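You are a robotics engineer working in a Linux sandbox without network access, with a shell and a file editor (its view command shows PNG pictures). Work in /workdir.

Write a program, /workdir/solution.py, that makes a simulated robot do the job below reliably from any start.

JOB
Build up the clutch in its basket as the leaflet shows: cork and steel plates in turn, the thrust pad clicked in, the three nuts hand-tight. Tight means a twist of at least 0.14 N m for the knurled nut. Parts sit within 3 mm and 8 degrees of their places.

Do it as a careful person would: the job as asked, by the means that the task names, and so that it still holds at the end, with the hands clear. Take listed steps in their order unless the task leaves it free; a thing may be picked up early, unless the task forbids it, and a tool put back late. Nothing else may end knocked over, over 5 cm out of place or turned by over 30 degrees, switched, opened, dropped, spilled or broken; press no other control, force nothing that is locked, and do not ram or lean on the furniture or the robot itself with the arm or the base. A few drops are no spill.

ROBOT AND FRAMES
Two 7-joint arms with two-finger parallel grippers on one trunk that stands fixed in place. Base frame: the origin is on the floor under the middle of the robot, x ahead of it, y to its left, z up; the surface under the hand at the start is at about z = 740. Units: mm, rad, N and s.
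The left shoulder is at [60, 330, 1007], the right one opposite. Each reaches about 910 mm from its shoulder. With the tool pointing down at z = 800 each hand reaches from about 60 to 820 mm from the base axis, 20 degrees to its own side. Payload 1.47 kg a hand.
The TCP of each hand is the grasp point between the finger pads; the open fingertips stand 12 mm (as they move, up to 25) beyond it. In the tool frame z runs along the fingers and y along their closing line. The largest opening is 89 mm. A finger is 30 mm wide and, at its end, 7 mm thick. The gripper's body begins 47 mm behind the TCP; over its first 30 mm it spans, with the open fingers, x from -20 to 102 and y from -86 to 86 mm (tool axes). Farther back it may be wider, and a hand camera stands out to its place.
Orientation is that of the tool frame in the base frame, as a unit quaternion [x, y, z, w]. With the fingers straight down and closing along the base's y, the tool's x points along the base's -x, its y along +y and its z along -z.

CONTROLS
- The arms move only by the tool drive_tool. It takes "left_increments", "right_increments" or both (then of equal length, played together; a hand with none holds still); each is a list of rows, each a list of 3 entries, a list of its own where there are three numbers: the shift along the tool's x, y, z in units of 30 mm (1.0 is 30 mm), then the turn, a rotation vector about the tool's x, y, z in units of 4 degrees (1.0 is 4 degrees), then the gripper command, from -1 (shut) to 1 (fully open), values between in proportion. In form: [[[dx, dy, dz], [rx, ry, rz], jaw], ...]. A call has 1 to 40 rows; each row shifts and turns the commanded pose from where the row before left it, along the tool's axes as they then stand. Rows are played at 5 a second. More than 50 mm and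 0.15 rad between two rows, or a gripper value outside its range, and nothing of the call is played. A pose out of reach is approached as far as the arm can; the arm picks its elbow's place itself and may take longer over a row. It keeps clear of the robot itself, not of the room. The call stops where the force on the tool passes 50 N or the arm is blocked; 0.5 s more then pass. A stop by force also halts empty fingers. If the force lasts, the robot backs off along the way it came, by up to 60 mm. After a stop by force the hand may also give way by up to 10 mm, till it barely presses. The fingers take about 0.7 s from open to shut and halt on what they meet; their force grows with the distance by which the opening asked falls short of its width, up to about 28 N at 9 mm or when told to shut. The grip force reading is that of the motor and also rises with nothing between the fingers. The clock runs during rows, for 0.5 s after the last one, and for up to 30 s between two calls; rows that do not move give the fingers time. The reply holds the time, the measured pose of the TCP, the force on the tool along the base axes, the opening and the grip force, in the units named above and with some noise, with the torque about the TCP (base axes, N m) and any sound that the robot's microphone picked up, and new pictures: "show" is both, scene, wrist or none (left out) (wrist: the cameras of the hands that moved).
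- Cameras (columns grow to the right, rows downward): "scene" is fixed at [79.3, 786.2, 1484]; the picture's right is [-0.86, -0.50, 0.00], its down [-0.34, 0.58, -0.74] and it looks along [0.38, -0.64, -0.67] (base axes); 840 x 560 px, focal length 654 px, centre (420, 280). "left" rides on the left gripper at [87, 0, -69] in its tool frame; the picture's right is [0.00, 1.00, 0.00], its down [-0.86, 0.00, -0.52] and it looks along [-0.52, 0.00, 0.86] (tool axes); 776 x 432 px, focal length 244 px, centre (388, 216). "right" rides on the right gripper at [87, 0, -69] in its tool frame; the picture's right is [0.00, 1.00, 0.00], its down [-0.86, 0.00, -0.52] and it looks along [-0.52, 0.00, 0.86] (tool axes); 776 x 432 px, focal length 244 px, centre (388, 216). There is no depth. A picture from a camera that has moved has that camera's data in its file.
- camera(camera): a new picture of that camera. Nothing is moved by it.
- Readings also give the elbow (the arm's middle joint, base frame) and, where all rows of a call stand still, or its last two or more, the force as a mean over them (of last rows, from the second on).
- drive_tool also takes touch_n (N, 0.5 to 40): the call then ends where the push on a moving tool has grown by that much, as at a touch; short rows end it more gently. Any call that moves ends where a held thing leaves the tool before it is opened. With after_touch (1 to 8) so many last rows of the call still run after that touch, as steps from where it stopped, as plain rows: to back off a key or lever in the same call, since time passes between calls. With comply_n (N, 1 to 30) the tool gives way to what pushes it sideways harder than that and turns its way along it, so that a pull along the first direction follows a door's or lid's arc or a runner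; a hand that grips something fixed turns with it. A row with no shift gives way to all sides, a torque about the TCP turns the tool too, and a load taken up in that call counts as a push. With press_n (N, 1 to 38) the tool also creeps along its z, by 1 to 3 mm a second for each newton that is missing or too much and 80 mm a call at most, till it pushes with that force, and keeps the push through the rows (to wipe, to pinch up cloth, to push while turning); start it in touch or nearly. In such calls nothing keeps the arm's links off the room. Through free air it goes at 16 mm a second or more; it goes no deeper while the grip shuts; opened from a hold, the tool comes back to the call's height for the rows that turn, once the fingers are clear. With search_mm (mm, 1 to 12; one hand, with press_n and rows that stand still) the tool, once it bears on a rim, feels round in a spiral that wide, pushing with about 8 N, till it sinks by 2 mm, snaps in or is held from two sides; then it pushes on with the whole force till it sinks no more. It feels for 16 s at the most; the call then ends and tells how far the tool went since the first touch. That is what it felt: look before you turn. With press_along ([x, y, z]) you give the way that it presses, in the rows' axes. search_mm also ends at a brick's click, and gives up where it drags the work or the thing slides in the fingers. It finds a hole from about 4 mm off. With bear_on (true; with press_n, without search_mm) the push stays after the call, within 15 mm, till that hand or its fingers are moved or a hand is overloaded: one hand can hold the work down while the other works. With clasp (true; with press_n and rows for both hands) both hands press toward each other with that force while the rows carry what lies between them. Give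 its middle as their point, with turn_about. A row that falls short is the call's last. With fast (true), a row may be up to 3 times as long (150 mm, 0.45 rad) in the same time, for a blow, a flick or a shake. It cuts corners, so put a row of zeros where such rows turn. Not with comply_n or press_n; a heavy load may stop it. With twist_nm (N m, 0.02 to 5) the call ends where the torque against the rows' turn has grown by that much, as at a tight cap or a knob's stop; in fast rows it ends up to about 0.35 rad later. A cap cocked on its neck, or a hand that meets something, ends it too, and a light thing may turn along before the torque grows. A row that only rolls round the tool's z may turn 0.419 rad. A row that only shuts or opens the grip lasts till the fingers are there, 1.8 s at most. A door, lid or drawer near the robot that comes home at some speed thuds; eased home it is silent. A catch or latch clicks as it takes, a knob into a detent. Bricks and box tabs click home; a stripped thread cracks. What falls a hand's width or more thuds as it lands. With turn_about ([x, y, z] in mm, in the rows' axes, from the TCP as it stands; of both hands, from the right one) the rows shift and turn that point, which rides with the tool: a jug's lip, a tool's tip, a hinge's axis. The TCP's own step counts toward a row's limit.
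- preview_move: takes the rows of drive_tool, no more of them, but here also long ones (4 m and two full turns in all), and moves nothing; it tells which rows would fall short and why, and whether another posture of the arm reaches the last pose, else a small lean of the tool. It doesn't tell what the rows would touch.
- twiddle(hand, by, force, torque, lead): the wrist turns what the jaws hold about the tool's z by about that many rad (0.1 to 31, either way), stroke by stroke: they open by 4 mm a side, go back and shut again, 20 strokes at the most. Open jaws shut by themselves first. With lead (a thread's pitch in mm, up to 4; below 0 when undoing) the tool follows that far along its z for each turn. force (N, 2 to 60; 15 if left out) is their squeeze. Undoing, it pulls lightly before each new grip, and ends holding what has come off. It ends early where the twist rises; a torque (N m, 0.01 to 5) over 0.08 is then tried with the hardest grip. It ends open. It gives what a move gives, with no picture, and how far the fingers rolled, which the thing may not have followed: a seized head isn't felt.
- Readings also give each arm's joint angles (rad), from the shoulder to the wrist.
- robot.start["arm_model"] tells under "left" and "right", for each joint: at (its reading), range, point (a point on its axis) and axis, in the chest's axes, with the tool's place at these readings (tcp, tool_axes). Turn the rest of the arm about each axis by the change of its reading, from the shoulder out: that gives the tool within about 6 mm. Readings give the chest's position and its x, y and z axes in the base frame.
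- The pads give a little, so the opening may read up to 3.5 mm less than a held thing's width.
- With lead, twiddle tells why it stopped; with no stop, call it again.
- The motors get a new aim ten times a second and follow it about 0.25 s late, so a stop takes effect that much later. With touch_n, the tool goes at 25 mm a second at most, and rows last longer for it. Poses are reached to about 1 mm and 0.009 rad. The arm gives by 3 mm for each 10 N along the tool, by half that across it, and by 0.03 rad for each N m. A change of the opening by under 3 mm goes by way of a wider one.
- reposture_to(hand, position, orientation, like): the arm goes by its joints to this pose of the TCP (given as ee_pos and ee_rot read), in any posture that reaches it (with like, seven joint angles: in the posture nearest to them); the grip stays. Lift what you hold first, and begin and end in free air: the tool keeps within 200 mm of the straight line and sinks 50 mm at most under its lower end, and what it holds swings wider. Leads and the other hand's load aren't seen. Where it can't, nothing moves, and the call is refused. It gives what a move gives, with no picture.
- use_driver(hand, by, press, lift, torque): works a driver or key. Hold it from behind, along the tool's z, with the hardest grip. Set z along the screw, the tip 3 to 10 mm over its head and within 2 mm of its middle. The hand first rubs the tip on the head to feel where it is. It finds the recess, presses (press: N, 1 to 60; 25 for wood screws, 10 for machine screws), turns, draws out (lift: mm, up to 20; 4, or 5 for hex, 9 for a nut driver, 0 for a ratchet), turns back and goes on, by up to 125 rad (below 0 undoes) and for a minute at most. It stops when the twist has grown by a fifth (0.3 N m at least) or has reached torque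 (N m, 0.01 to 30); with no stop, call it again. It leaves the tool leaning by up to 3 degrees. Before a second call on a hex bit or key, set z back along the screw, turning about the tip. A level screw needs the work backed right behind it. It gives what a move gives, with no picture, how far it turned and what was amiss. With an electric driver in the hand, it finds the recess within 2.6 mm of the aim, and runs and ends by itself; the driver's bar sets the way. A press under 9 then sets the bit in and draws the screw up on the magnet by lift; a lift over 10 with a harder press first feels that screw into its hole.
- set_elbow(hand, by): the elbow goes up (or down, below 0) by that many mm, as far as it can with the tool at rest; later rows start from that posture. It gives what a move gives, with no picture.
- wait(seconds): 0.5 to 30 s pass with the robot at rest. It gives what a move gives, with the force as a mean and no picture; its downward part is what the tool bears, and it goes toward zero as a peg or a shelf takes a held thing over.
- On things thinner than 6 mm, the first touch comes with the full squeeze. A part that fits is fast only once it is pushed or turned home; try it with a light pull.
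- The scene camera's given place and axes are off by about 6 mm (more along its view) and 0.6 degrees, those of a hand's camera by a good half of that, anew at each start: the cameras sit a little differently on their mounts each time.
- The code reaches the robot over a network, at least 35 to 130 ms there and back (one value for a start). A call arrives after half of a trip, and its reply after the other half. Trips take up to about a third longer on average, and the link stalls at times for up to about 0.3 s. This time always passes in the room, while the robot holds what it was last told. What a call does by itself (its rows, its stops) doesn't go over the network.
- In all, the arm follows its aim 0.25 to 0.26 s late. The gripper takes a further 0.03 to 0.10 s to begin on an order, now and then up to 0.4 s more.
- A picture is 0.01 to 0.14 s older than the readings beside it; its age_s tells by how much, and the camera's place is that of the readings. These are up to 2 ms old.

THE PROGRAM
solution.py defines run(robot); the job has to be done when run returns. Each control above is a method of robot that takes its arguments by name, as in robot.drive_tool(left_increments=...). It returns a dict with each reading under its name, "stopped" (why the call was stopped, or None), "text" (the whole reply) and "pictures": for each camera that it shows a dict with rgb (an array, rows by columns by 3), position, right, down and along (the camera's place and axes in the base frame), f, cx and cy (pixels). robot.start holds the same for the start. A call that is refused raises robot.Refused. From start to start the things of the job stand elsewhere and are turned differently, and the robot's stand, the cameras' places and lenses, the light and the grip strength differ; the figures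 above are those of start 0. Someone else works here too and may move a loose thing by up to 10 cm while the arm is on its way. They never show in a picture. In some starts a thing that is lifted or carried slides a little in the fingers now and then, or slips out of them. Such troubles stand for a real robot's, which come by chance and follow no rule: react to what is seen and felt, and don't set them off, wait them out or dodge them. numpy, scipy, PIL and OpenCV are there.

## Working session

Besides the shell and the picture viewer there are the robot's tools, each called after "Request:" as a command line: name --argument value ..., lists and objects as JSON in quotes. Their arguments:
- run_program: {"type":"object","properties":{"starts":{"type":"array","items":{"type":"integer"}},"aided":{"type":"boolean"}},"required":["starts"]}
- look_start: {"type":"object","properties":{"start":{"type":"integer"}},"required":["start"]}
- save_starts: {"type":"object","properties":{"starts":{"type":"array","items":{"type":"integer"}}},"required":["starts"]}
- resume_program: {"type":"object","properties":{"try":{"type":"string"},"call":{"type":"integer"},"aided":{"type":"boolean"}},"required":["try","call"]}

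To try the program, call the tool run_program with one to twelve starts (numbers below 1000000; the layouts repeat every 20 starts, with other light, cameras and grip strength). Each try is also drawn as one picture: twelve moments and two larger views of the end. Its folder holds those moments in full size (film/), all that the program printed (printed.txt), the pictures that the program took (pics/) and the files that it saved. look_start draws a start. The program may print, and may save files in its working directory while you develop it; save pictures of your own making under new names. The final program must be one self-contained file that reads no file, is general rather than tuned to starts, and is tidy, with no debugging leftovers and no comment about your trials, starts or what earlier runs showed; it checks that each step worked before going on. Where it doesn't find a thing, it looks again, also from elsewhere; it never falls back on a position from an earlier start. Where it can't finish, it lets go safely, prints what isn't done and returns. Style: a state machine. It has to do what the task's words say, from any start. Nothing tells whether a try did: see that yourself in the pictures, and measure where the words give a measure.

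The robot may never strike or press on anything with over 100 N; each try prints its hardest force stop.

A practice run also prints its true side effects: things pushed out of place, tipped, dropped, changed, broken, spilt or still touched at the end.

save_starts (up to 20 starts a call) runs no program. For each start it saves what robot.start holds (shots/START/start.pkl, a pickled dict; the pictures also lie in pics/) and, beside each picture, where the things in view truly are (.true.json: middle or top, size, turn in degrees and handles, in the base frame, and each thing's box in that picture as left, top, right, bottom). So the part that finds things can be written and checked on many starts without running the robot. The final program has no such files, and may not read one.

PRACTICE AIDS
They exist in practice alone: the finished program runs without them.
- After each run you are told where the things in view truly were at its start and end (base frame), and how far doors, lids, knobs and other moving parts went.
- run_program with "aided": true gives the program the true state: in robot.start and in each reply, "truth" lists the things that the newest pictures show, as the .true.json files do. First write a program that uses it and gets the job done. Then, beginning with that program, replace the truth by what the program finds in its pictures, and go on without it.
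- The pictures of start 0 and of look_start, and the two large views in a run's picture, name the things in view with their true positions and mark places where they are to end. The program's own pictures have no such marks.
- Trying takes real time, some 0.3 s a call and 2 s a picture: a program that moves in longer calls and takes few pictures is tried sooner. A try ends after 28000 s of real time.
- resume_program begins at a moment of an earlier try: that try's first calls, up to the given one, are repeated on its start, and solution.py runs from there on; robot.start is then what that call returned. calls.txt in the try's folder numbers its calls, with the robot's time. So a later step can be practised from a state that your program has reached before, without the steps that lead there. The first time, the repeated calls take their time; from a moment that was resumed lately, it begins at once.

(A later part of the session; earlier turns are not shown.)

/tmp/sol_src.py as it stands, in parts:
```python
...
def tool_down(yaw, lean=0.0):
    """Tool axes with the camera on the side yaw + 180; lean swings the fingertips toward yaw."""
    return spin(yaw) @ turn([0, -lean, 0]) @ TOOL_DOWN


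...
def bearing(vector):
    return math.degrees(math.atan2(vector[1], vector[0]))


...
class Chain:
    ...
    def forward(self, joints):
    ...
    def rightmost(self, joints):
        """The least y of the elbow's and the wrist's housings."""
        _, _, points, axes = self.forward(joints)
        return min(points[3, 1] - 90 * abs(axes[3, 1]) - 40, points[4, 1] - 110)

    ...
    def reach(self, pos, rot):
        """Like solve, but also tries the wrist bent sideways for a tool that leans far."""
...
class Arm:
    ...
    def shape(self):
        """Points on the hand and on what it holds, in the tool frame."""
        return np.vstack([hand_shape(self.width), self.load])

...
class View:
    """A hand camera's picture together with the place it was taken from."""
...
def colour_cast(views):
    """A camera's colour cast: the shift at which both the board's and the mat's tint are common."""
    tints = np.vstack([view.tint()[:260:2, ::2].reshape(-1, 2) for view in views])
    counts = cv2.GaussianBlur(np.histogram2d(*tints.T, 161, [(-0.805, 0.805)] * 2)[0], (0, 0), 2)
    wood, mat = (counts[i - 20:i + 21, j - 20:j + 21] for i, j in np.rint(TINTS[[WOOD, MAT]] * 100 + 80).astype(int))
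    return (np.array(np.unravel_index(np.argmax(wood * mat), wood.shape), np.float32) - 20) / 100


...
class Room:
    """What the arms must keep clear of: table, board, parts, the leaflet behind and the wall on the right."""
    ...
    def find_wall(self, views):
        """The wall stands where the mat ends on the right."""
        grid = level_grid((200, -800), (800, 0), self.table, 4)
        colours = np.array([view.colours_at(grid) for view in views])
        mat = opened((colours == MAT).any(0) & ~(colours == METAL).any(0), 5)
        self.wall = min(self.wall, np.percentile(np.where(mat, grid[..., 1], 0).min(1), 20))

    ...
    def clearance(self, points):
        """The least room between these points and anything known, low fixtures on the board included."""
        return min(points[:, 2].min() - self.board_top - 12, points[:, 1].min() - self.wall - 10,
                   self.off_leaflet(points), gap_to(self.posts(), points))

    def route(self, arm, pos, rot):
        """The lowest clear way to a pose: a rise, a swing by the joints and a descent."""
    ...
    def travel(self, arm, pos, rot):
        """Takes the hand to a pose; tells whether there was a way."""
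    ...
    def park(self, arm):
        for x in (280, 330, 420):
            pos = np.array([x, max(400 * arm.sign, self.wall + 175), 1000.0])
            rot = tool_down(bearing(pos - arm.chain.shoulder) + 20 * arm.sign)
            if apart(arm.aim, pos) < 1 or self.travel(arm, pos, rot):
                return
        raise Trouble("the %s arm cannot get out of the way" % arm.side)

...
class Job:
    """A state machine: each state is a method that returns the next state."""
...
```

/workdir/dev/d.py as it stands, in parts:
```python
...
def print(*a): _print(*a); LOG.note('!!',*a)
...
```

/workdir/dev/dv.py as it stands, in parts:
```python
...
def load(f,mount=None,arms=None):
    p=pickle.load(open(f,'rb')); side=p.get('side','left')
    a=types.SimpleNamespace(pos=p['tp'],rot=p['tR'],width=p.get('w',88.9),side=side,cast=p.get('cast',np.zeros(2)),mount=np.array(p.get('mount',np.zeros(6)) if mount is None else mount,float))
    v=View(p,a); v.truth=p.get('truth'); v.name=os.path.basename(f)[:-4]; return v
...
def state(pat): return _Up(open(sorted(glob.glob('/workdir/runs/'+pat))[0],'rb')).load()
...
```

```bash
cd /workdir/dev; cat dv.py; cat dm.sh; cat dbg.py; cat lg.sh; cat mk.sh; ls ../runs/025_start173; cat ../runs/025_start173/log.txt | head -50
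```

```text
import sys,glob,pickle,types,importlib.util,os,time
import numpy as np, cv2
src=''.join(open(f).read() for f in sorted(glob.glob('/workdir/dev/src/*.py')))
open('/tmp/sol_src.py','w').write(src)
exec(compile(src,'/tmp/sol_src.py','exec'))
np.set_printoptions(suppress=True,linewidth=200,precision=2)
CAST={}
def load(f,mount=None,arms=None):
    p=pickle.load(open(f,'rb')); side=p.get('side','left')
    a=types.SimpleNamespace(pos=p['tp'],rot=p['tR'],width=p.get('w',88.9),side=side,cast=p.get('cast',np.zeros(2)),mount=np.array(p.get('mount',np.zeros(6)) if mount is None else mount,float))
    v=View(p,a); v.truth=p.get('truth'); v.name=os.path.basename(f)[:-4]; return v
def mont(ims,cols,f='/workdir/v/a.png'):
    H=max(i.shape[0] for i in ims); W=max(i.shape[1] for i in ims)
    ims=[cv2.copyMakeBorder(i,0,H-i.shape[0]+2,0,W-i.shape[1]+2,0) for i in ims]
    while len(ims)%cols: ims.append(np.zeros_like(ims[0]))
    cv2.imwrite(f,np.vstack([np.hstack(ims[i:i+cols]) for i in range(0,len(ims),cols)]))
def bgr(v): return np.ascontiguousarray(v.rgb[:,:,::-1])
def label(im,t): cv2.putText(im,str(t),(3,12),0,0.42,(0,255,255),1); return im
def crop(v,c,half=60,sc=3,pts=None,text=None,gamma=1.0):
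    u0=v.project(np.array(c,float)); M=np.array([[sc,0,half*sc-sc*u0[0]],[0,sc,half*sc-sc*u0[1]]])
    im=cv2.warpAffine(bgr(v),M,(int(2*half*sc),int(2*half*sc)),flags=cv2.INTER_CUBIC)
    if gamma!=1: im=(255*(im/255.)**gamma).astype(np.uint8)
    if pts is not None:
        for u in v.project(pts):
            q=(u-u0)*sc+half*sc; cv2.circle(im,(int(q[0]*16),int(q[1]*16)),8,(0,255,0),-1,cv2.LINE_AA,4)
    return label(im,v.name if text is None else text)

PAL=np.array([(90,140,180),(70,110,50),(200,200,200),(0,220,255),(0,0,255),(255,80,0),(40,70,150),(0,0,0)],np.uint8)
def data(d): return pickle.load(open(d+'/index.pkl','rb'))
def views_of(d,name,k=0):
    idx,T=data(d); M=pickle.load(open('/workdir/dev/mounts.pkl','rb')); out=[]
    for a,t,ns in idx:
        if a==name and ns:
            V=[load(f'{d}/v{n:04d}.pkl') for n in ns]
            for v in V: v.arm.mount=M[d,v.arm.side]; v.remount(v.arm.mount)
            out.append((t,V))
    return out
def truth_pose(t): return Pose(np.array([*t['centre'][:2],t['foot_top_z'][0]],float),spin(t['yaw']))
def offs(V,pose,parts,reach=2):
    for nm,m in parts.items():
        o=[];S=[]
        for v in V:
            u,n,c=edge_pixels(v,m,pose); off,st=find_edges(v,v.shades,u,n,reach); X,W=edge_points(v,m,pose)
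            d=np.cross(W,UP) if not m[:,7].any() else np.sign(m[:,7:])*unit(np.cross(W,v.place-X))
            k=((v.project(X+d)-u)*n).sum(1); o+=list((off/k)[c&(st>4)]); S+=list(st[c])
        if o: print('  %s %.2f (iqr %.2f, n %d/%d, st %.0f)'%(nm,np.median(o),np.subtract(*np.percentile(o,[75,25])),len(o),len(S),np.median(S)),end='')
    print()
def over(v,model,pose,half=110,sc=2.3,c=None,**k):
    u,n,ok=edge_pixels(v,model,pose); return crop(v,pose.point(model[:,:3].mean(0)) if c is None else c,half,sc,edge_points(v,model,pose)[0][ok],**k)
class _Up(pickle.Unpickler):
    def persistent_load(s,i):
        if i=='robot' or i=='view': return None
        if i[0]=='pose': return Pose(np.array(i[1]),np.array(i[2]))
        if i[0]=='post': return Post(np.array(i[1]),i[2],i[3])
        if i[0]=='fail': return Failure([k for k in KINDS if k.name==i[1]][0],np.array(i[2]),i[3])
        if i[0]=='grip': return Grip(i[1],np.array(i[2]),np.array(i[3]),i[4],i[5],i[6])
        if i[0]=='K': return [k for k in KINDS if k.name==i[1:]][0]
        return globals()[i[1:]]
def state(pat): return _Up(open(sorted(glob.glob('/workdir/runs/'+pat))[0],'rb')).load()
def vs(run,*ns): return [load(f'/workdir/runs/{run}/v{n:04d}.pkl') for n in ns]
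#!/bin/bash
# dm.sh [stop step] [resume state file] [extra dev file]
cd /workdir/dev; python3 - "$@" <<'P'
import sys,glob
a=sys.argv[1:]+['']*3
R=repr(sorted(glob.glob('/workdir/runs/'+a[1]))[0]) if a[1] else 'None'
open('/tmp/d_now.py','w').write(open('d.py').read().replace('%STOP%',a[0] or '99').replace('%RESUME%',R).replace('%EXTRA%',open(a[2]).read() if a[2] else '')); print(R)
P
./mk.sh /tmp/d_now.py


# ======================= dev only =======================
import pickle, os
TMAX=2300
class Logged:
    def __init__(s,r): s.r=r; s.start=r.start; s.Refused=r.Refused; s.n=0; s.f=open('log.txt','w'); s.truth=None
    def note(s,*a):
        s.f.write('# '+' '.join(str(np.round(np.array(x,float),2).tolist()).replace(', ',',') if isinstance(x,(np.ndarray,float)) else str(x) for x in a)+'\n'); s.f.flush()
    def __getattr__(s,name):
        def call(**k):
            try: o=getattr(s.r,name)(**k)
            except s.Refused as e:
                s.f.write(f'REFUSED {name} {e}\n'); s.f.flush(); raise
            s.n+=1; s.truth=o.get('truth')
            if o.get('t',0)>TMAX: raise SystemError('dev time guard')
            h='right' if ('right_increments' in k or 'right' in (k.get('hand'),k.get('camera'))) else 'left'
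            kk={a:(len(b) if 'incr' in a else b) for a,b in k.items() if a not in('like','position','orientation')}
            line=f'{s.n} {name} {kk}'
            if h+'_ee_pos' in o and name!='camera':
                e=Rotation.from_matrix(Rotation.from_quat(o[h+'_ee_rot']).as_matrix()@TOOL_DOWN.T).as_euler('ZYX',degrees=True).round(1)+0
                line+=f" t{o['t']} p{o[h+'_ee_pos']} ypr{e.tolist()} f{o[h+'_wrist_force']} w{o[h+'_gripper_width']}"
                if 'twist_nm' in k: line+=f" tq{o[h+'_ft_torque']} j7 {o[h+'_joint angles'][6]}"
                if h=='right': line+=f" el{o['right_elbow'][1]:.0f} j{np.round(o['right_joint angles'][:3],1).tolist()}"
            ex=[l for l in o['text'].split('\n') if l.strip() and not l.startswith(('left_','right_','chest','t:','left joints','right joints','hardest','stops so'))]
            ex=' | '.join(ex).replace("the force on the tool changed by as much as was asked; the commanded pose now lies on the row's line, as far along as the tool got",'TOUCH')
            s.f.write(line.replace("'",'').replace('_increments','').replace('drive_tool','drv').replace(', ',',')+(' | '+ex if name!='camera' and ex else '')+'\n'); s.f.flush()
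            return o
        return call
def keep(view,name,truth=None):
    pickle.dump(dict(view.picture,tp=view.tool_pos,tR=view.tool_rot,w=view.opening,side=view.arm.side,mount=view.arm.mount,cast=view.arm.cast,truth=truth),open(name+'.pkl','wb'))
_look=Arm.look
def look(self):
    v=_look(self); v.n=self.robot.n; keep(v,f'v{v.n:04d}',self.robot.truth); return v
Arm.look=look
#!/bin/bash
# lg.sh run [from] [to]: compact log
awk -v a=${2:-0} -v b=${3:-99999} '/^[0-9]/{n=$1} n>=a&&n<=b' /workdir/runs/$1/log.txt | grep -v " camera {" | sed -E 's/reposture_to \{hand: (.)[a-z]*\}/rp \1/; s/drv \{(l|r)[a-z]*: /\1{/; s/ t[0-9.]+ p/ /; s/touch_n: /T/; s/ypr//; s/press_along: \[[^]]*\]//; s/turn_about: \[[^]]*\]//; s/ call [0-9]+//' | cut -c1-${W:-260}
#!/bin/bash
# mk.sh [extra dev file]: builds solution.py
cd /workdir/dev; if [ -z "$1" ]; then cat src/*.py > ../solution.py; else cat src/*.py dbg.py $1 > ../solution.py; fi; python3 -m py_compile ../solution.py
calls.txt
film
film.png
log.txt
pics
printed.txt
solution.py
st0001_recover.pk
st0005_recover.pk
st0009_recover.pk
st0013_recover.pk
st0017_recover.pk
st0021_recover.pk
st0025_recover.pk
st0029_recover.pk
st0033_give_up.pk
st0036_withdraw.pk
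v0001.pkl
v0005.pkl
v0009.pkl
v0013.pkl
v0017.pkl
v0021.pkl
v0025.pkl
v0029.pkl
v0033.pkl
# == overview step 0 call 0 
1 camera {camera: right}
# !! Trouble: the right arm cannot get out of the way
# == recover step 0 call 1 
2 reposture_to {hand: left} t1.2 p[380.4,93.5,1083.9] ypr[0.1,0.0,0.0] f[-0.1,0.6,0.0] w88.7
3 drv {left: 1} t2.1 p[380.4,93.5,1083.9] ypr[0.1,0.0,0.0] f[-0.4,-0.2,0.1] w88.7
4 drv {left: 1} t3.0 p[380.4,93.5,1083.9] ypr[0.1,0.0,0.0] f[-1.0,0.5,0.0] w88.7
# == overview step 0 call 4 
5 camera {camera: right}
# !! Trouble: the right arm cannot get out of the way
# == recover step 0 call 5 
6 reposture_to {hand: left} t4.2 p[380.4,93.5,1083.9] ypr[0.1,0.0,0.0] f[0.2,-0.6,-0.4] w88.7
7 drv {left: 1} t5.0 p[380.4,93.5,1083.9] ypr[0.1,0.0,0.0] f[-0.1,-0.7,-0.3] w88.7
8 drv {left: 1} t5.9 p[380.4,93.5,1083.9] ypr[0.1,0.0,0.0] f[-0.4,0.2,-0.1] w88.7
# == overview step 0 call 8 
9 camera {camera: right}
# !! Trouble: the right arm cannot get out of the way
# == recover step 0 call 9 
10 reposture_to {hand: left} t7.1 p[380.4,93.5,1083.9] ypr[0.1,0.0,0.0] f[0.2,-0.1,0.2] w88.7
11 drv {left: 1} t8.0 p[380.4,93.5,1083.9] ypr[0.1,0.0,0.0] f[-0.1,-0.7,-0.1] w88.7
12 drv {left: 1} t8.8 p[380.4,93.5,1083.9] ypr[0.1,0.0,0.0] f[0.0,0.0,-0.5] w88.7
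# == overview step 0 call 12 
13 camera {camera: right}
# !! Trouble: the right arm cannot get out of the way
# == recover step 0 call 13 
14 reposture_to {hand: left} t10.1 p[380.4,93.5,1083.9] ypr[0.1,0.0,0.0] f[0.9,0.5,0.6] w88.7
15 drv {left: 1} t10.9 p[380.4,93.5,1083.9] ypr[0.1,0.0,0.0] f[-0.4,-0.2,1.2] w88.7
16 drv {left: 1} t11.8 p[380.4,93.5,1083.9] ypr[0.1,0.0,0.0] f[-0.4,-0.4,0.7] w88.7
# == overview step 0 call 16 
17 camera {camera: right}
# !! Trouble: the right arm cannot get out of the way
# == recover step 0 call 17 
18 reposture_to {hand: left} t13.0 p[380.4,93.5,1083.9] ypr[0.1,0.0,0.0] f[0.1,0.1,0.5] w88.7
19 drv {left: 1} t13.9 p[380.4,93.5,1083.9] ypr[0.1,0.0,0.0] f[0.1,0.4,1.2] w88.7
20 drv {left: 1} t14.8 p[380.4,93.5,1083.9] ypr[0.1,0.0,0.0] f[0.9,-0.5,0.1] w88.7
# == overview step 0 call 20 
21 camera {camera: right}
# !! Trouble: the right arm cannot get out of the way
# == recover step 0 call 21 
22 reposture_to {hand: left} t16.1 p[380.4,93.5,1083.9] ypr[0.1,0.0,0.0] f[-0.6,-0.2,-0.1] w88.7
23 drv {left: 1} t17.0 p[380.4,93.5,1083.9] ypr[0.1,0.0,0.0] f[0.1,0.2,-0.4] w88.7
24 drv {left: 1} t17.9 p[380.4,93.5,1083.9] ypr[0.1,0.0,0.0] f[0.8,0.5,-0.1] w88.7
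# == overview step 0 call 24 
25 camera {camera: right}
# !! Trouble: the right arm cannot get out of the way
# == recover step 0 call 25 
26 reposture_to {hand: left} t19.1 p[380.4,93.5,1083.9] ypr[0.1,0.0,0.0] f[-0.7,0.0,0.1] w88.7
27 drv {left: 1} t20.0 p[380.4,93.5,1083.9] ypr[0.1,0.0,0.0] f[-0.3,0.1,1.3] w88.7
28 drv {left: 1} t20.8 p[380.4,93.5,1083.9] ypr[0.1,0.0,0.0] f[1.1,0.3,0.6] w88.7
# == overview step 0 call 28 
```

```bash
cd /workdir/dev; cat d.py; cat > q.py <<'E'
from dv import *
j=state('025_start173/st0001*.pk')
print(type(j), j if isinstance(j,dict) and 0 else '')
J=j if not isinstance(j,dict) else types.SimpleNamespace(**j)
room,arm=J.room,J.right
print(arm.aim,arm.joints,room.wall,arm.chain.rightmost(arm.joints))
p,r,pts,ax=arm.chain.forward(arm.joints); print(p,pts)
print('clear',room.clearance(arm.shape()@r.T+p))
poses=[(arm.aim,arm.aim_rot)]
for x in (280,330,420):
    pos=np.array([x,max(400*arm.sign,room.wall+175),1000.]); poses.append((pos,tool_down(bearing(pos-arm.chain.shoulder)+20*arm.sign)))
for pos,rot in poses:
    last=arm.chain.reach(pos,rot); print(pos,last)
    if last is None: continue
    path=np.linspace(arm.joints,last,25)
    print(' clear',np.array([room.clearance(arm.shape()@r.T+p) for p,r,_,_ in map(arm.chain.forward,path)]).round())
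    print(' right',np.array([arm.chain.rightmost(q) for q in path]).round())
E
python3 q.py
```

```text
import time, functools, traceback
STOP=%STOP%; RESUME=%RESUME%
def _wrap(owner,name,show):
    g=owner if isinstance(owner,dict) else None
    f=g[name] if g else getattr(owner,name)
    @functools.wraps(f)
    def w(*a,**k):
        r=f(*a,**k); LOG.note(name,*show(r,a)); return r
    if g: g[name]=w
    else: setattr(owner,name,w)
def P(p): return 'None' if p is None else '%s yaw %.1f tilt %.1f'%(np.round(p.pos,1).tolist(),p.yaw,p.tilt)
_wrap(globals(),'measure_large',lambda r,a:(a[1].name,P(r[0]),r[1]))
_wrap(globals(),'measure_small',lambda r,a:(a[1].name,P(r)))
_wrap(globals(),'calibrate',lambda r,a:(r,a[1].mount))
_wrap(globals(),'find_parts',lambda r,a:([(p.kind.name[:4],int(p.pos[0]),int(p.pos[1]),round(float(p.score),2)) for p in r],))
_wrap(Clutch,'is_down',lambda r,a:(r,))
_wrap(Clutch,'follow',lambda r,a:(r,P(a[0].basket),P(a[0].hub)))
_wrap(globals(),'measure_held',lambda r,a:(a[1].name,(r[0].pos-a[2].pos)@a[0].tool_rot,turn_of(r[0].rot@a[2].rot.T)@a[0].tool_rot,r[1]))

import re
_m=re.search(r'start(\d+)',os.getcwd()); START=int(_m[1]) if _m else -1
_so=Arm.set_opening
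def _so2(self,opening,rows=1):
    _so(self,opening,rows)
    if opening==0 and rows==2: LOG.note('grasp-pic'); self.look()
Arm.set_opening=_so2
class Pk(pickle.Pickler):
    def persistent_id(s,o):
        if o is LOG: return 'robot'
        if isinstance(o,Kind): return 'K'+o.name
        if isinstance(o,View): return 'view'
        if isinstance(o,Pose): return ('pose',o.pos.tolist(),o.rot.tolist())
        if isinstance(o,Post): return ('post',o.centre.tolist(),float(o.radius),float(o.top))
        if isinstance(o,Failure): return ('fail',o.kind.name,o.pos.tolist(),o.weight)
        if isinstance(o,Grip): return ('grip',float(o.cost),o.pos.tolist(),o.rot.tolist(),o.width,bool(o.ready),bool(o.grounded))
        if isinstance(o,type) and o.__name__ in ('Job','Arm','Chain','Room','Clutch','Part'): return 'C'+o.__name__
class Up(pickle.Unpickler):
    def persistent_load(s,i):
        if i=='robot': return LOG
        if i=='view': return None
        if i[0]=='pose': return Pose(np.array(i[1]),np.array(i[2]))
        if i[0]=='post': return Post(np.array(i[1]),i[2],i[3])
        if i[0]=='fail': return Failure([k for k in KINDS if k.name==i[1]][0],np.array(i[2]),i[3])
        if i[0]=='grip': return Grip(i[1],np.array(i[2]),np.array(i[3]),i[4],i[5],i[6])
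        if i[0]=='K': return [k for k in KINDS if k.name==i[1:]][0]
        return globals()[i[1:]]
def _state(name):
    f=getattr(Job,name)
    @functools.wraps(f)
    def w(self,*a,**k):
        if name=='choose' and self.clutch.done>=STOP: return None
        extra=''
        if name=='grasp': g=self.grip; extra='cost %.1f ready %s grounded %s'%(g.cost,g.ready,g.grounded)
        LOG.note('==',name,'step',self.clutch.done,'call',LOG.n,extra)
        if name not in ('overview',):
            with open('st%04d_%s.pk'%(LOG.n,name),'wb') as fh: Pk(fh).dump(self)
        return f(self,*a,**k)
    setattr(Job,name,w)
for _n,_f in list(vars(Job).items()):
    if callable(_f) and _f.__code__.co_argcount==1 and not _n.startswith('_') and _n not in ('run','holding','check_hold','free_spots','rise','nut_grip'): _state(_n)
_print=print
def print(*a): _print(*a); LOG.note('!!',*a)
%EXTRA%
def run(robot):
    global LOG
    LOG=Logged(robot)
    if RESUME:
        old=Up(open(RESUME,'rb')).load(); job=Job(LOG)
        for k,v in vars(old).items(): setattr(job,k,v)
        LOG.n=int(RESUME.split('/st')[-1][:4]); job.overview=getattr(job,RESUME.split('/st')[-1][5:-3]); job.views=[]
    else: job=Job(LOG)
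    try: job.run()
    except Exception: LOG.note('!! CRASH',traceback.format_exc()); raise
<class 'dv.Job'> 
[ 578.1 -305.  1021.1] [ 2.02 -0.72 -1.54  1.67 -0.72  1.51 -2.6 ] -599.0643260631391 -579.0643260631391
[ 578.02 -305.27 1021.27] [[  60.03 -329.98 1006.9 ]
 [  60.03 -329.98 1006.9 ]
 [ 143.92 -503.31 1227.8 ]
 [ 190.52 -479.31 1228.91]
 [ 512.49 -344.49 1267.93]
 [ 512.49 -344.49 1267.93]
 [ 577.68 -305.22 1171.07]]
clear 197.43015026086903
[ 578.1 -305.  1021.1] None
[ 280. -400. 1000.] [-0.31 -0.9   0.    2.64  0.    1.39 -2.79]
 clear [197. 184. 171. 160. 149. 138. 125. 114. 105.  99.  94.  91.  89.  90.  91.  94.  97. 102. 106. 110. 111. 112. 113. 112. 112.]
 right [-579. -590. -600. -609. -616. -622. -625. -627. -627. -626. -622. -617. -609. -600. -588. -575. -561. -544. -526. -517. -510. -503. -496. -491. -487.]
[ 330. -400. 1000.] [-0.25 -0.7   0.    2.54  0.    1.3  -2.79]
 clear [197. 185. 174. 163. 154. 146. 139. 130. 123. 118. 115. 113. 112. 112. 113. 115. 116. 116. 116. 116. 116. 115. 114. 112. 109.]
 right [-579. -589. -597. -604. -610. -614. -616. -617. -616. -613. -609. -603. -596. -587. -577. -565. -552. -538. -523. -507. -502. -498. -494. -492. -491.]
[ 420. -400. 1000.] [-0.19 -0.37  0.    2.31  0.    1.2  -2.79]
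 clear [197. 186. 175. 166. 158. 152. 146. 142. 138. 136. 134. 133. 132. 131. 131. 130. 130. 128. 127. 125. 122. 119. 115. 112. 107.]
 right [-579. -586. -592. -596. -599. -600. -599. -597. -594. -589. -584. -577. -568. -560. -550. -540. -529. -518. -507. -496. -487. -487. -489. -492. -495.]
```

Request:
save_starts --starts '[1000,1001,1002,1003,1004,1005,1006,1007,1008,1009,1010,1011,1012,1013,1014,1015,1016,1017,1018,1019]'

```text
shots/1000: start.pkl, pics/000_scene.true.json, pics/000_right.true.json, pics/000_left.true.json
shots/1001: start.pkl, pics/000_scene.true.json, pics/000_right.true.json, pics/000_left.true.json
shots/1002: start.pkl, pics/000_scene.true.json, pics/000_right.true.json, pics/000_left.true.json
shots/1003: start.pkl, pics/000_scene.true.json, pics/000_right.true.json, pics/000_left.true.json
shots/1004: start.pkl, pics/000_scene.true.json, pics/000_right.true.json, pics/000_left.true.json
shots/1005: start.pkl, pics/000_scene.true.json, pics/000_right.true.json, pics/000_left.true.json
shots/1006: start.pkl, pics/000_scene.true.json, pics/000_right.true.json, pics/000_left.true.json
shots/1007: start.pkl, pics/000_scene.true.json, pics/000_right.true.json, pics/000_left.true.json
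shots/1008: start.pkl, pics/000_scene.true.json, pics/000_right.true.json, pics/000_left.true.json
shots/1009: start.pkl, pics/000_scene.true.json, pics/000_right.true.json, pics/000_left.true.json
shots/1010: start.pkl, pics/000_scene.true.json, pics/000_right.true.json, pics/000_left.true.json
shots/1011: start.pkl, pics/000_scene.true.json, pics/000_right.true.json, pics/000_left.true.json
shots/1012: start.pkl, pics/000_scene.true.json, pics/000_right.true.json, pics/000_left.true.json
shots/1013: start.pkl, pics/000_scene.true.json, pics/000_right.true.json, pics/000_left.true.json
shots/1014: start.pkl, pics/000_scene.true.json, pics/000_right.true.json, pics/000_left.true.json
shots/1015: start.pkl, pics/000_scene.true.json, pics/000_right.true.json, pics/000_left.true.json
shots/1016: start.pkl, pics/000_scene.true.json, pics/000_right.true.json, pics/000_left.true.json
shots/1017: start.pkl, pics/000_scene.true.json, pics/000_right.true.json, pics/000_left.true.json
shots/1018: start.pkl, pics/000_scene.true.json, pics/000_right.true.json, pics/000_left.true.json
shots/1019: start.pkl, pics/000_scene.true.json, pics/000_right.true.json, pics/000_left.true.json
```

```bash
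cd /workdir; ls shots | wc -l; ls shots | tr '\n' ' '; ls shots/1000 shots/1000/pics; cat dev/src/b_view.py
```

```text
46
0 1 10 1000 1001 1002 1003 1004 1005 1006 1007 1008 1009 1010 1011 1012 1013 1014 1015 1016 1017 1018 1019 11 12 13 14 15 16 17 18 19 2 20 21 27 3 30 35 4 48 5 6 7 8 9 shots/1000:
pics
start.pkl

shots/1000/pics:
000_left.json
000_left.png
000_left.true.json
000_right.json
000_right.png
000_right.true.json
000_scene.json
000_scene.png
000_scene.true.json

# ---------------------------------------------------------------- pictures

WOOD, MAT, METAL, BRASS, RED, BLUE, CORK, HIDDEN = range(8)
TINTS = np.array([(0.10, -0.26), (-0.20, -0.10), (-0.05, 0.02), (0.17, -0.52),
                  (0.60, -0.20), (-0.27, 0.22), (0.26, -0.27)], np.float32)  # log R/G, log B/G


class View:
    """A hand camera's picture together with the place it was taken from."""

    def __init__(self, picture, arm):
        self.picture, self.arm, self.opening = picture, arm, arm.width
        self.rgb, self.focal = picture["rgb"], picture["f"]
        self.middle = np.array([picture["cx"], picture["cy"]]) - 0.5
        given = np.array([picture[name] for name in ("right", "down", "along")], float).T
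        self.given_axes = Rotation.from_matrix(given).as_matrix()
        self.tool_rot = self.given_axes @ spin(-90) @ turn([0, CAMERA_PITCH, 0])
        self.tool_pos = picture["position"] - self.tool_rot @ CAMERA_IN_TOOL
        self.remount(arm.mount)

    def remount(self, mount):
        """Corrects the camera's given place by a shift and a turn in its own axes."""
        self.place = self.picture["position"] + self.given_axes @ mount[:3]
        self.axes = self.given_axes @ turn(mount[3:])

    def project(self, points):
        local = (points - self.place) @ self.axes
        return local[..., :2] / np.maximum(local[..., 2:], 1.0) * self.focal + self.middle

    def sample(self, image, pixels, smooth=True, outside=0):
        """The image's values at an array of pixel places."""
        grid = pixels.astype(np.float32).reshape(len(pixels), -1, 2)
        values = cv2.remap(image, grid, None, cv2.INTER_LINEAR if smooth else cv2.INTER_NEAREST,
                           borderMode=cv2.BORDER_CONSTANT, borderValue=(outside,) * 4)
        return values.reshape(pixels.shape[:-1] + image.shape[2:])

    def paint(self, image, points, value):
        """Fills the part of an image that the hull of the points takes up."""
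        if ((points - self.place) @ self.axes[:, 2]).min() > 5:
            cv2.fillConvexPoly(image, cv2.convexHull(self.project(points).round().astype(np.int32)), value)

    @cached_property
    def covered(self):
        """Mask of the pixels that the gripper fills."""
        mask = np.zeros(self.rgb.shape[:2], np.uint8)
        mask[375:] = 1
        for points, side in itertools.product(finger_shape(self.opening), (1, -1)):
            self.paint(mask, (points * [1, side, 1]) @ self.tool_rot.T + self.tool_pos, 1)
        return cv2.dilate(mask, np.ones((5, 5), np.uint8))

    @cached_property
    def shades(self):
        """The picture, lightly smoothed, with its dark tones spread."""
        return cv2.GaussianBlur(np.sqrt(self.rgb.astype(np.float32) * 255), (0, 0), 0.6)

    def tint(self):
        """Each pixel's colour without its brightness."""
        logs = np.log(cv2.GaussianBlur(self.rgb.astype(np.float32), (0, 0), 0.7) + 6)
        return logs[..., ::2] - logs[..., 1:2]

    @cached_property
    def colours(self):
        tint = self.tint()
        nearest = np.argmin([((tint - known) ** 2).sum(-1) for known in TINTS + self.arm.cast], axis=0)
        return np.where(self.covered, HIDDEN, nearest).astype(np.uint8)

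    def colours_at(self, points):
        return self.sample(self.colours, self.project(points), smooth=False, outside=HIDDEN)

    def slant(self, points):
        """Tangent of the angle between the line of sight and the vertical."""
        sight = points - self.place
        return np.hypot(sight[..., 0], sight[..., 1]) / -sight[..., 2]


def colour_cast(views):
    """A camera's colour cast: the shift at which both the board's and the mat's tint are common."""
    tints = np.vstack([view.tint()[:260:2, ::2].reshape(-1, 2) for view in views])
    counts = cv2.GaussianBlur(np.histogram2d(*tints.T, 161, [(-0.805, 0.805)] * 2)[0], (0, 0), 2)
    wood, mat = (counts[i - 20:i + 21, j - 20:j + 21] for i, j in np.rint(TINTS[[WOOD, MAT]] * 100 + 80).astype(int))
    return (np.array(np.unravel_index(np.argmax(wood * mat), wood.shape), np.float32) - 20) / 100


def level_grid(low, high, z, gap):
    """Points on a level, as an image whose rows run along x and columns along y."""
    xs, ys = np.meshgrid(np.arange(low[0], high[0], gap), np.arange(low[1], high[1], gap), indexing="ij")
    return np.stack([xs, ys, np.full_like(xs, z)], -1)
```

Request:
save_starts --starts '[1020,1021,1022,1023,1024,1025,1026,1027,1028,1029,1030,1031,1032,1033,1034,1035,1036,1037,1038,1039]'

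```text
shots/1020: start.pkl, pics/000_scene.true.json, pics/000_right.true.json, pics/000_left.true.json
shots/1021: start.pkl, pics/000_scene.true.json, pics/000_right.true.json, pics/000_left.true.json
shots/1022: start.pkl, pics/000_scene.true.json, pics/000_right.true.json, pics/000_left.true.json
shots/1023: start.pkl, pics/000_scene.true.json, pics/000_right.true.json, pics/000_left.true.json
shots/1024: start.pkl, pics/000_scene.true.json, pics/000_right.true.json, pics/000_left.true.json
shots/1025: start.pkl, pics/000_scene.true.json, pics/000_right.true.json, pics/000_left.true.json
shots/1026: start.pkl, pics/000_scene.true.json, pics/000_right.true.json, pics/000_left.true.json
shots/1027: start.pkl, pics/000_scene.true.json, pics/000_right.true.json, pics/000_left.true.json
shots/1028: start.pkl, pics/000_scene.true.json, pics/000_right.true.json, pics/000_left.true.json
shots/1029: start.pkl, pics/000_scene.true.json, pics/000_right.true.json, pics/000_left.true.json
shots/1030: start.pkl, pics/000_scene.true.json, pics/000_right.true.json, pics/000_left.true.json
shots/1031: start.pkl, pics/000_scene.true.json, pics/000_right.true.json, pics/000_left.true.json
shots/1032: start.pkl, pics/000_scene.true.json, pics/000_right.true.json, pics/000_left.true.json
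shots/1033: start.pkl, pics/000_scene.true.json, pics/000_right.true.json, pics/000_left.true.json
shots/1034: start.pkl, pics/000_scene.true.json, pics/000_right.true.json, pics/000_left.true.json
shots/1035: start.pkl, pics/000_scene.true.json, pics/000_right.true.json, pics/000_left.true.json
shots/1036: start.pkl, pics/000_scene.true.json, pics/000_right.true.json, pics/000_left.true.json
shots/1037: start.pkl, pics/000_scene.true.json, pics/000_right.true.json, pics/000_left.true.json
shots/1038: start.pkl, pics/000_scene.true.json, pics/000_right.true.json, pics/000_left.true.json
shots/1039: start.pkl, pics/000_scene.true.json, pics/000_right.true.json, pics/000_left.true.json
```

Request:
save_starts --starts '[1040,1041,1042,1043,1044,1045,1046,1047,1048,1049,1050,1051,1052,1053,1054,1055,1056,1057,1058,1059]'

```text
shots/1040: start.pkl, pics/000_scene.true.json, pics/000_right.true.json, pics/000_left.true.json
shots/1041: start.pkl, pics/000_scene.true.json, pics/000_right.true.json, pics/000_left.true.json
shots/1042: start.pkl, pics/000_scene.true.json, pics/000_right.true.json, pics/000_left.true.json
shots/1043: start.pkl, pics/000_scene.true.json, pics/000_right.true.json, pics/000_left.true.json
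shots/1044: start.pkl, pics/000_scene.true.json, pics/000_right.true.json, pics/000_left.true.json
shots/1045: start.pkl, pics/000_scene.true.json, pics/000_right.true.json, pics/000_left.true.json
shots/1046: start.pkl, pics/000_scene.true.json, pics/000_right.true.json, pics/000_left.true.json
shots/1047: start.pkl, pics/000_scene.true.json, pics/000_right.true.json, pics/000_left.true.json
shots/1048: start.pkl, pics/000_scene.true.json, pics/000_right.true.json, pics/000_left.true.json
shots/1049: start.pkl, pics/000_scene.true.json, pics/000_right.true.json, pics/000_left.true.json
shots/1050: start.pkl, pics/000_scene.true.json, pics/000_right.true.json, pics/000_left.true.json
shots/1051: start.pkl, pics/000_scene.true.json, pics/000_right.true.json, pics/000_left.true.json
shots/1052: start.pkl, pics/000_scene.true.json, pics/000_right.true.json, pics/000_left.true.json
shots/1053: start.pkl, pics/000_scene.true.json, pics/000_right.true.json, pics/000_left.true.json
shots/1054: start.pkl, pics/000_scene.true.json, pics/000_right.true.json, pics/000_left.true.json
shots/1055: start.pkl, pics/000_scene.true.json, pics/000_right.true.json, pics/000_left.true.json
shots/1056: start.pkl, pics/000_scene.true.json, pics/000_right.true.json, pics/000_left.true.json
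shots/1057: start.pkl, pics/000_scene.true.json, pics/000_right.true.json, pics/000_left.true.json
shots/1058: start.pkl, pics/000_scene.true.json, pics/000_right.true.json, pics/000_left.true.json
shots/1059: start.pkl, pics/000_scene.true.json, pics/000_right.true.json, pics/000_left.true.json
```

```bash
cd /workdir/dev; cat > q.py <<'E'
from dv import *
class Rob:
    class Refused(Exception): pass
    def __init__(s,st): s.start=st
def sim_travel(room,arm,pos,rot):
    r=room.route(arm,pos,rot)
    if r is None: return False
    arm.aim,arm.aim_rot,arm.joints=np.array(pos),rot,r[2]; arm.pos,arm.rot=arm.aim,rot
    return True
Room.travel=sim_travel
for d in sorted(glob.glob('/workdir/shots/*'),key=lambda d:int(d.split('/')[-1])):
    st=pickle.load(open(d+'/start.pkl','rb')); st.setdefault('stopped',None); st.setdefault('text','')
    j=Job(Rob(st)); R,L=j.right,j.left; p0=R.pos.copy(); q0=R.joints.copy(); l0=L.pos.copy(); w0=j.room.wall
    v=View(st['pictures']['right'],R); R.cast=colour_cast([v]); j.room.find_wall([v])
    a=j.room.travel(R,R.aim,R.aim_rot)
    try: j.room.park(R); b=R.aim[:2]
    except Trouble: b=None
    c=j.room.travel(L,np.array([380.,100,1050]),tool_down(0))
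    print(d.split('/')[-1],p0.round(),q0[:3].round(1),round(w0),round(j.room.wall),a,b,l0.round(),c)
E
python3 q.py
```

```text
0 [ 404. -226. 1065.] [ 1.3 -0.6 -0.8] -602 -602 True [ 280. -400.] [ 435.  158. 1034.] True
1 [ 381.  -91. 1083.] [ 0.8 -0.3 -0.1] -485 -532 True [ 330. -357.] [ 342.  191. 1113.] True
2 [ 447. -119. 1005.] [ 0.6 -0.1 -0.1] -464 -472 True [ 330. -297.] [ 391.  247. 1111.] True
3 [ 431. -170. 1067.] [ 1.5 -0.4 -0.9] -554 -584 True [ 280. -400.] [ 352.  173. 1100.] True
4 [ 383.  -83. 1107.] [ 0.8 -0.2 -0.1] -476 -484 True [ 330. -309.] [ 428.  255. 1027.] True
5 [ 344. -187. 1109.] [ 1.1 -0.6 -0.4] -577 -580 True [ 280. -400.] [ 447.  119. 1020.] True
6 [ 451. -103. 1016.] [ 0.5 -0.1 -0. ] -454 -548 True [ 330. -373.] [ 407.  221. 1066.] True
7 [ 343. -189. 1111.] [ 1.1 -0.6 -0.4] -580 -584 True [ 280. -400.] [ 383.   83. 1091.] True
8 [ 402. -229. 1060.] [ 1.1 -0.6 -0.7] -584 -596 True [ 280. -400.] [ 447.  120. 1006.] True
9 [ 376. -111. 1112.] [ 0.9 -0.3 -0.3] -503 -536 True [ 330. -361.] [ 462.  236. 1031.] True
10 [ 379.  -97. 1091.] [ 0.8 -0.3 -0.1] -489 -489 True [ 330.   -314.11] [ 399.  235. 1100.] True
11 [ 446. -124. 1038.] [ 0.8 -0.1 -0.3] -474 -528 True [ 330. -353.] [ 379.  266. 1112.] True
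12 [ 411. -213. 1075.] [ 1.  -0.4 -0.5] -550 -550 True [ 330.   -375.11] [ 374.  116. 1081.] True
13 [ 439. -304. 1039.] [-1.1 -0.6  0.9] -405 -584 False [ 280. -400.] [ 385.   71. 1088.] True
14 [ 436. -158. 1055.] [ 1.5 -0.4 -0.9] -544 -544 True [ 330.   -368.66] [ 425.  184. 1031.] True
15 [ 395. -241. 1092.] [ 1.2 -0.6 -0.7] -596 -596 False [ 280. -400.] [ 447.  119. 1015.] True
16 [ 448. -115. 1038.] [ 0.6 -0.1 -0.1] -464 -488 True [ 330. -313.] [ 411.  356. 1054.] True
17 [ 469. -260. 1016.] [ 1.2 -0.4 -0.9] -558 -580 False [ 280. -400.] [ 425.  183. 1012.] True
18 [ 376. -109. 1089.] [ 0.9 -0.3 -0.3] -504 -536 True [ 330. -361.] [ 415.  206. 1083.] True
19 [ 426. -180. 1061.] [ 1.5 -0.5 -0.8] -565 -576 True [ 280. -400.] [ 426.  182. 1033.] True
20 [ 413. -210. 1060.] [ 1.4 -0.6 -0.8] -591 -591 True [ 280. -400.] [ 378.  104. 1084.] True
21 [ 450. -108. 1032.] [ 0.6 -0.1 -0. ] -458 -528 True [ 330. -353.] [ 420.  266. 1052.] True
27 [ 571. -310. 1006.] [-1.2  0.5  1.5] -585 -588 False [ 280. -400.] [ 448.  118. 1022.] True
30 [ 379.  -97. 1112.] [ 0.9 -0.3 -0.2] -492 -492 True [ 330.   -317.05] [ 393.  244. 1076.] True
35 [ 394. -243. 1113.] [ 1.  -0.5 -0.5] -573 -580 False [ 280. -400.] [ 460.   48. 1004.] True
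48 [ 403. -228. 1077.] [ 1.4 -0.6 -0.8] -603 -603 True [ 280. -400.] [ 453.   96. 1014.] True
1000 [ 422. -189. 1029.] [ 1.4 -0.5 -0.9] -574 -588 True [ 280. -400.] [ 370.  128. 1072.] True
1001 [ 432. -167. 1036.] [ 1.4 -0.4 -0.9] -551 -551 True [ 330.   -376.18] [ 391.  248. 1113.] True
1002 [ 365. -143. 1101.] [ 0.6 -0.4 -0. ] -503 -503 True [ 330.   -328.48] [ 391.  247. 1079.] True
1003 [ 411. -213. 1035.] [ 1.4 -0.6 -0.8] -598 -598 True [ 280. -400.] [ 435.  158. 1030.] True
1004 [ 458.  -70. 1034.] [ 0.5 -0.   0.1] -438 -484 True [ 330. -309.] [ 404.  350. 1113.] True
1005 [ 397. -238. 1047.] [ 1.1 -0.6 -0.7] -594 -594 False [ 280. -400.] [ 366.  140. 1104.] True
1006 [ 438. -150. 1054.] [ 1.5 -0.4 -0.9] -537 -537 True [ 330.   -361.61] [ 399.  234. 1099.] True
1007 [ 440. -303. 1056.] [-1.1 -0.6  0.9] -405 -592 False [ 280. -400.] [ 381.   91. 1079.] True
1008 [ 393. -245. 1096.] [ 1.2 -0.6 -0.7] -600 -600 False [ 280. -400.] [ 432.  168. 1076.] True
1009 [ 451. -105. 1047.] [ 0.5 -0.1  0. ] -456 -520 True [ 330. -345.] [ 398.  236. 1066.] True
1010 [ 438. -151. 1051.] [ 1.  -0.2 -0.5] -501 -501 True [ 330.   -325.78] [ 415.  204. 1046.] True
1011 [ 377. -106. 1102.] [ 0.8 -0.3 -0.2] -494 -540 True [ 330. -365.] [ 412.  210. 1072.] True
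1012 [ 434. -161. 1044.] [ 1.4 -0.4 -0.9] -544 -544 True [ 330.   -369.43] [ 437.  150. 1028.] True
1013 [ 417. -202. 1048.] [ 1.4 -0.6 -0.8] -586 -586 True [ 280. -400.] [ 455.   85. 1024.] True
1014 [ 411. -214. 1040.] [ 1.  -0.4 -0.5] -551 -551 True [ 330.   -376.25] [ 445.  127. 1050.] True
1015 [ 413. -306. 1018.] [ 1.  -0.6 -0.7] -602 -602 False [ 280. -400.] [ 451.  104. 1013.] True
1016 [ 458.  -67. 1038.] [ 0.6 -0.   0. ] -438 -484 True [ 330. -309.] [ 376.  269. 1113.] True
1017 [ 415. -205. 1086.] [ 1.4 -0.6 -0.8] -581 -581 True [ 280. -400.] [ 433.  164. 1057.] True
1018 [ 426. -182. 1064.] [ 1.  -0.3 -0.5] -526 -540 True [ 330. -365.] [ 402.  230. 1100.] True
1019 [ 417. -200. 1067.] [ 1.4 -0.5 -0.8] -581 -584 True [ 280. -400.] [ 426.  180. 1075.] True
1020 [ 358. -159. 1107.] [ 1.  -0.5 -0.4] -549 -584 True [ 280. -400.] [ 363.  148. 1098.] True
1021 [ 450. -109. 1022.] [ 0.5 -0.1 -0. ] -457 -528 True [ 330. -353.] [ 420.  194. 1028.] True
1022 [ 455.  -83. 1032.] [ 0.5 -0.   0.1] -445 -488 True [ 330. -313.] [ 380.  265. 1091.] True
1023 [ 407. -221. 1090.] [ 1.4 -0.6 -0.8] -594 -594 True [ 280. -400.] [ 432.  168. 1055.] True
1024 [ 390.  -33. 1068.] [ 0.7 -0.1  0.1] -445 -480 True [ 330. -305.] [ 434.  376. 1012.] True
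1025 [ 402. -228. 1040.] [ 1.2 -0.6 -0.7] -587 -592 True [ 280. -400.] [ 444.  131. 1041.] True
1026 [ 449. -110. 1056.] [ 0.6 -0.1 -0.1] -460 -540 True [ 330. -365.] [ 354.  168. 1112.] True
1027 [ 370. -278. 1094.] [ 0.9 -0.7 -0.5] -599 -599 False [ 280. -400.] [ 444.  129. 1050.] True
1028 [ 411. -212. 1059.] [ 1.4 -0.6 -0.8] -592 -592 True [ 280. -400.] [ 450.  111. 1047.] True
1029 [ 445. -127. 1037.] [ 0.8 -0.2 -0.3] -476 -540 True [ 330. -365.] [ 395.  242. 1106.] True
1030 [ 375. -114. 1102.] [ 0.8 -0.3 -0.2] -501 -501 True [ 330.   -326.37] [ 412.  210. 1090.] True
1031 [ 387.  -62. 1105.] [ 0.6 -0.2  0.1] -459 -524 True [ 330. -349.] [ 350.  175. 1100.] True
1032 [ 414. -208. 1071.] [ 1.  -0.4 -0.5] -546 -546 True [ 330.   -371.11] [ 363.  147. 1101.] True
1033 [ 385. -257. 1109.] [ 1.  -0.6 -0.5] -582 -582 False [ 280. -400.] [ 454.   89. 1013.] True
1034 [ 433. -163. 1008.] [ 1.4 -0.4 -0.9] -546 -546 True [ 330.   -371.49] [ 445.  128. 1019.] True
1035 [ 380. -264. 1061.] [ 0.9 -0.6 -0.5] -590 -590 False [ 280. -400.] [ 386.   63. 1083.] True
1036 [ 460.  -49. 1103.] [0.4 0.  0.2] -427 -492 True [ 330. -317.] [ 384.  259. 1109.] True
1037 [ 423. -188. 1059.] [ 1.4 -0.5 -0.8] -572 -588 True [ 280. -400.] [ 586.  271. 1004.] True
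1038 [ 444. -129. 1023.] [ 0.9 -0.2 -0.4] -480 -532 True [ 330. -357.] [ 463.  226. 1012.] True
1039 [ 403. -228. 1082.] [ 1.4 -0.6 -0.8] -601 -601 True [ 280. -400.] [ 440.  142. 1012.] True
1040 [ 427. -178. 1080.] [ 1.5 -0.5 -0.8] -559 -584 True [ 280. -400.] [ 588.  285. 1008.] True
1041 [ 439. -146. 1067.] [ 1.4 -0.3 -0.8] -525 -532 True [ 330. -357.] [ 390.  250. 1071.] True
1042 [ 501.  -98. 1015.] [0.1 0.1 0.4] -442 -472 True [ 330. -297.] [ 382.  262. 1080.] True
1043 [ 406. -222. 1040.] [ 1.4 -0.6 -0.8] -603 -603 True [ 280. -400.] [ 434.  159. 1027.] True
1044 [ 460.  -47. 1020.] [0.4 0.  0.2] -428 -480 True [ 330. -305.] [ 458.  275. 1026.] True
1045 [ 349. -176. 1098.] [ 1.1 -0.6 -0.4] -570 -580 True [ 280. -400.] [ 434.  159. 1050.] True
1046 [ 379.  -97. 1070.] [ 0.8 -0.3 -0.1] -490 -532 True [ 330. -357.] [ 505.  305. 1024.] True
1047 [ 398. -237. 1045.] [ 1.1 -0.6 -0.7] -593 -593 False [ 280. -400.] [ 383.   81. 1067.] True
1048 [ 399. -235. 1097.] [ 1.3 -0.7 -0.7] -604 -604 False [ 280. -400.] [ 364.  144. 1112.] True
1049 [ 364. -145. 1092.] [ 1.  -0.4 -0.4] -539 -539 True [ 330.   -363.97] [ 460.  248. 1074.] True
1050 [ 371. -124. 1109.] [ 0.7 -0.3 -0.1] -500 -500 True [ 330.   -325.44] [ 409.  218. 1033.] True
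1051 [ 372. -122. 1080.] [ 1.1 -0.4 -0.4] -523 -540 True [ 330. -365.] [ 369.  280. 1072.] True
1052 [ 430. -170. 1038.] [ 1.  -0.3 -0.5] -517 -532 True [ 330. -357.] [ 414.  206. 1039.] True
1053 [ 417. -201. 1021.] [ 1.4 -0.6 -0.8] -586 -588 True [ 280. -400.] [ 448.  115. 1052.] True
1054 [ 429. -174. 1050.] [ 1.  -0.3 -0.5] -518 -532 True [ 330. -357.] [ 452.  232. 1020.] True
1055 [ 378. -266. 1080.] [ 0.9 -0.6 -0.5] -590 -590 False [ 280. -400.] [ 384.   75. 1074.] True
1056 [ 384.  -78. 1111.] [ 0.8 -0.2 -0.1] -472 -480 True [ 330. -305.] [ 422.  313. 1046.] True
1057 [ 417. -200. 1060.] [ 1.4 -0.6 -0.8] -583 -592 True [ 280. -400.] [ 370.  127. 1075.] True
1058 [ 435. -159. 1056.] [ 1.5 -0.4 -0.9] -546 -546 True [ 330.   -370.55] [ 431.  168. 1009.] True
1059 [ 404. -227. 1063.] [ 1.3 -0.6 -0.8] -603 -603 True [ 280. -400.] [ 433.  162. 1043.] True
```

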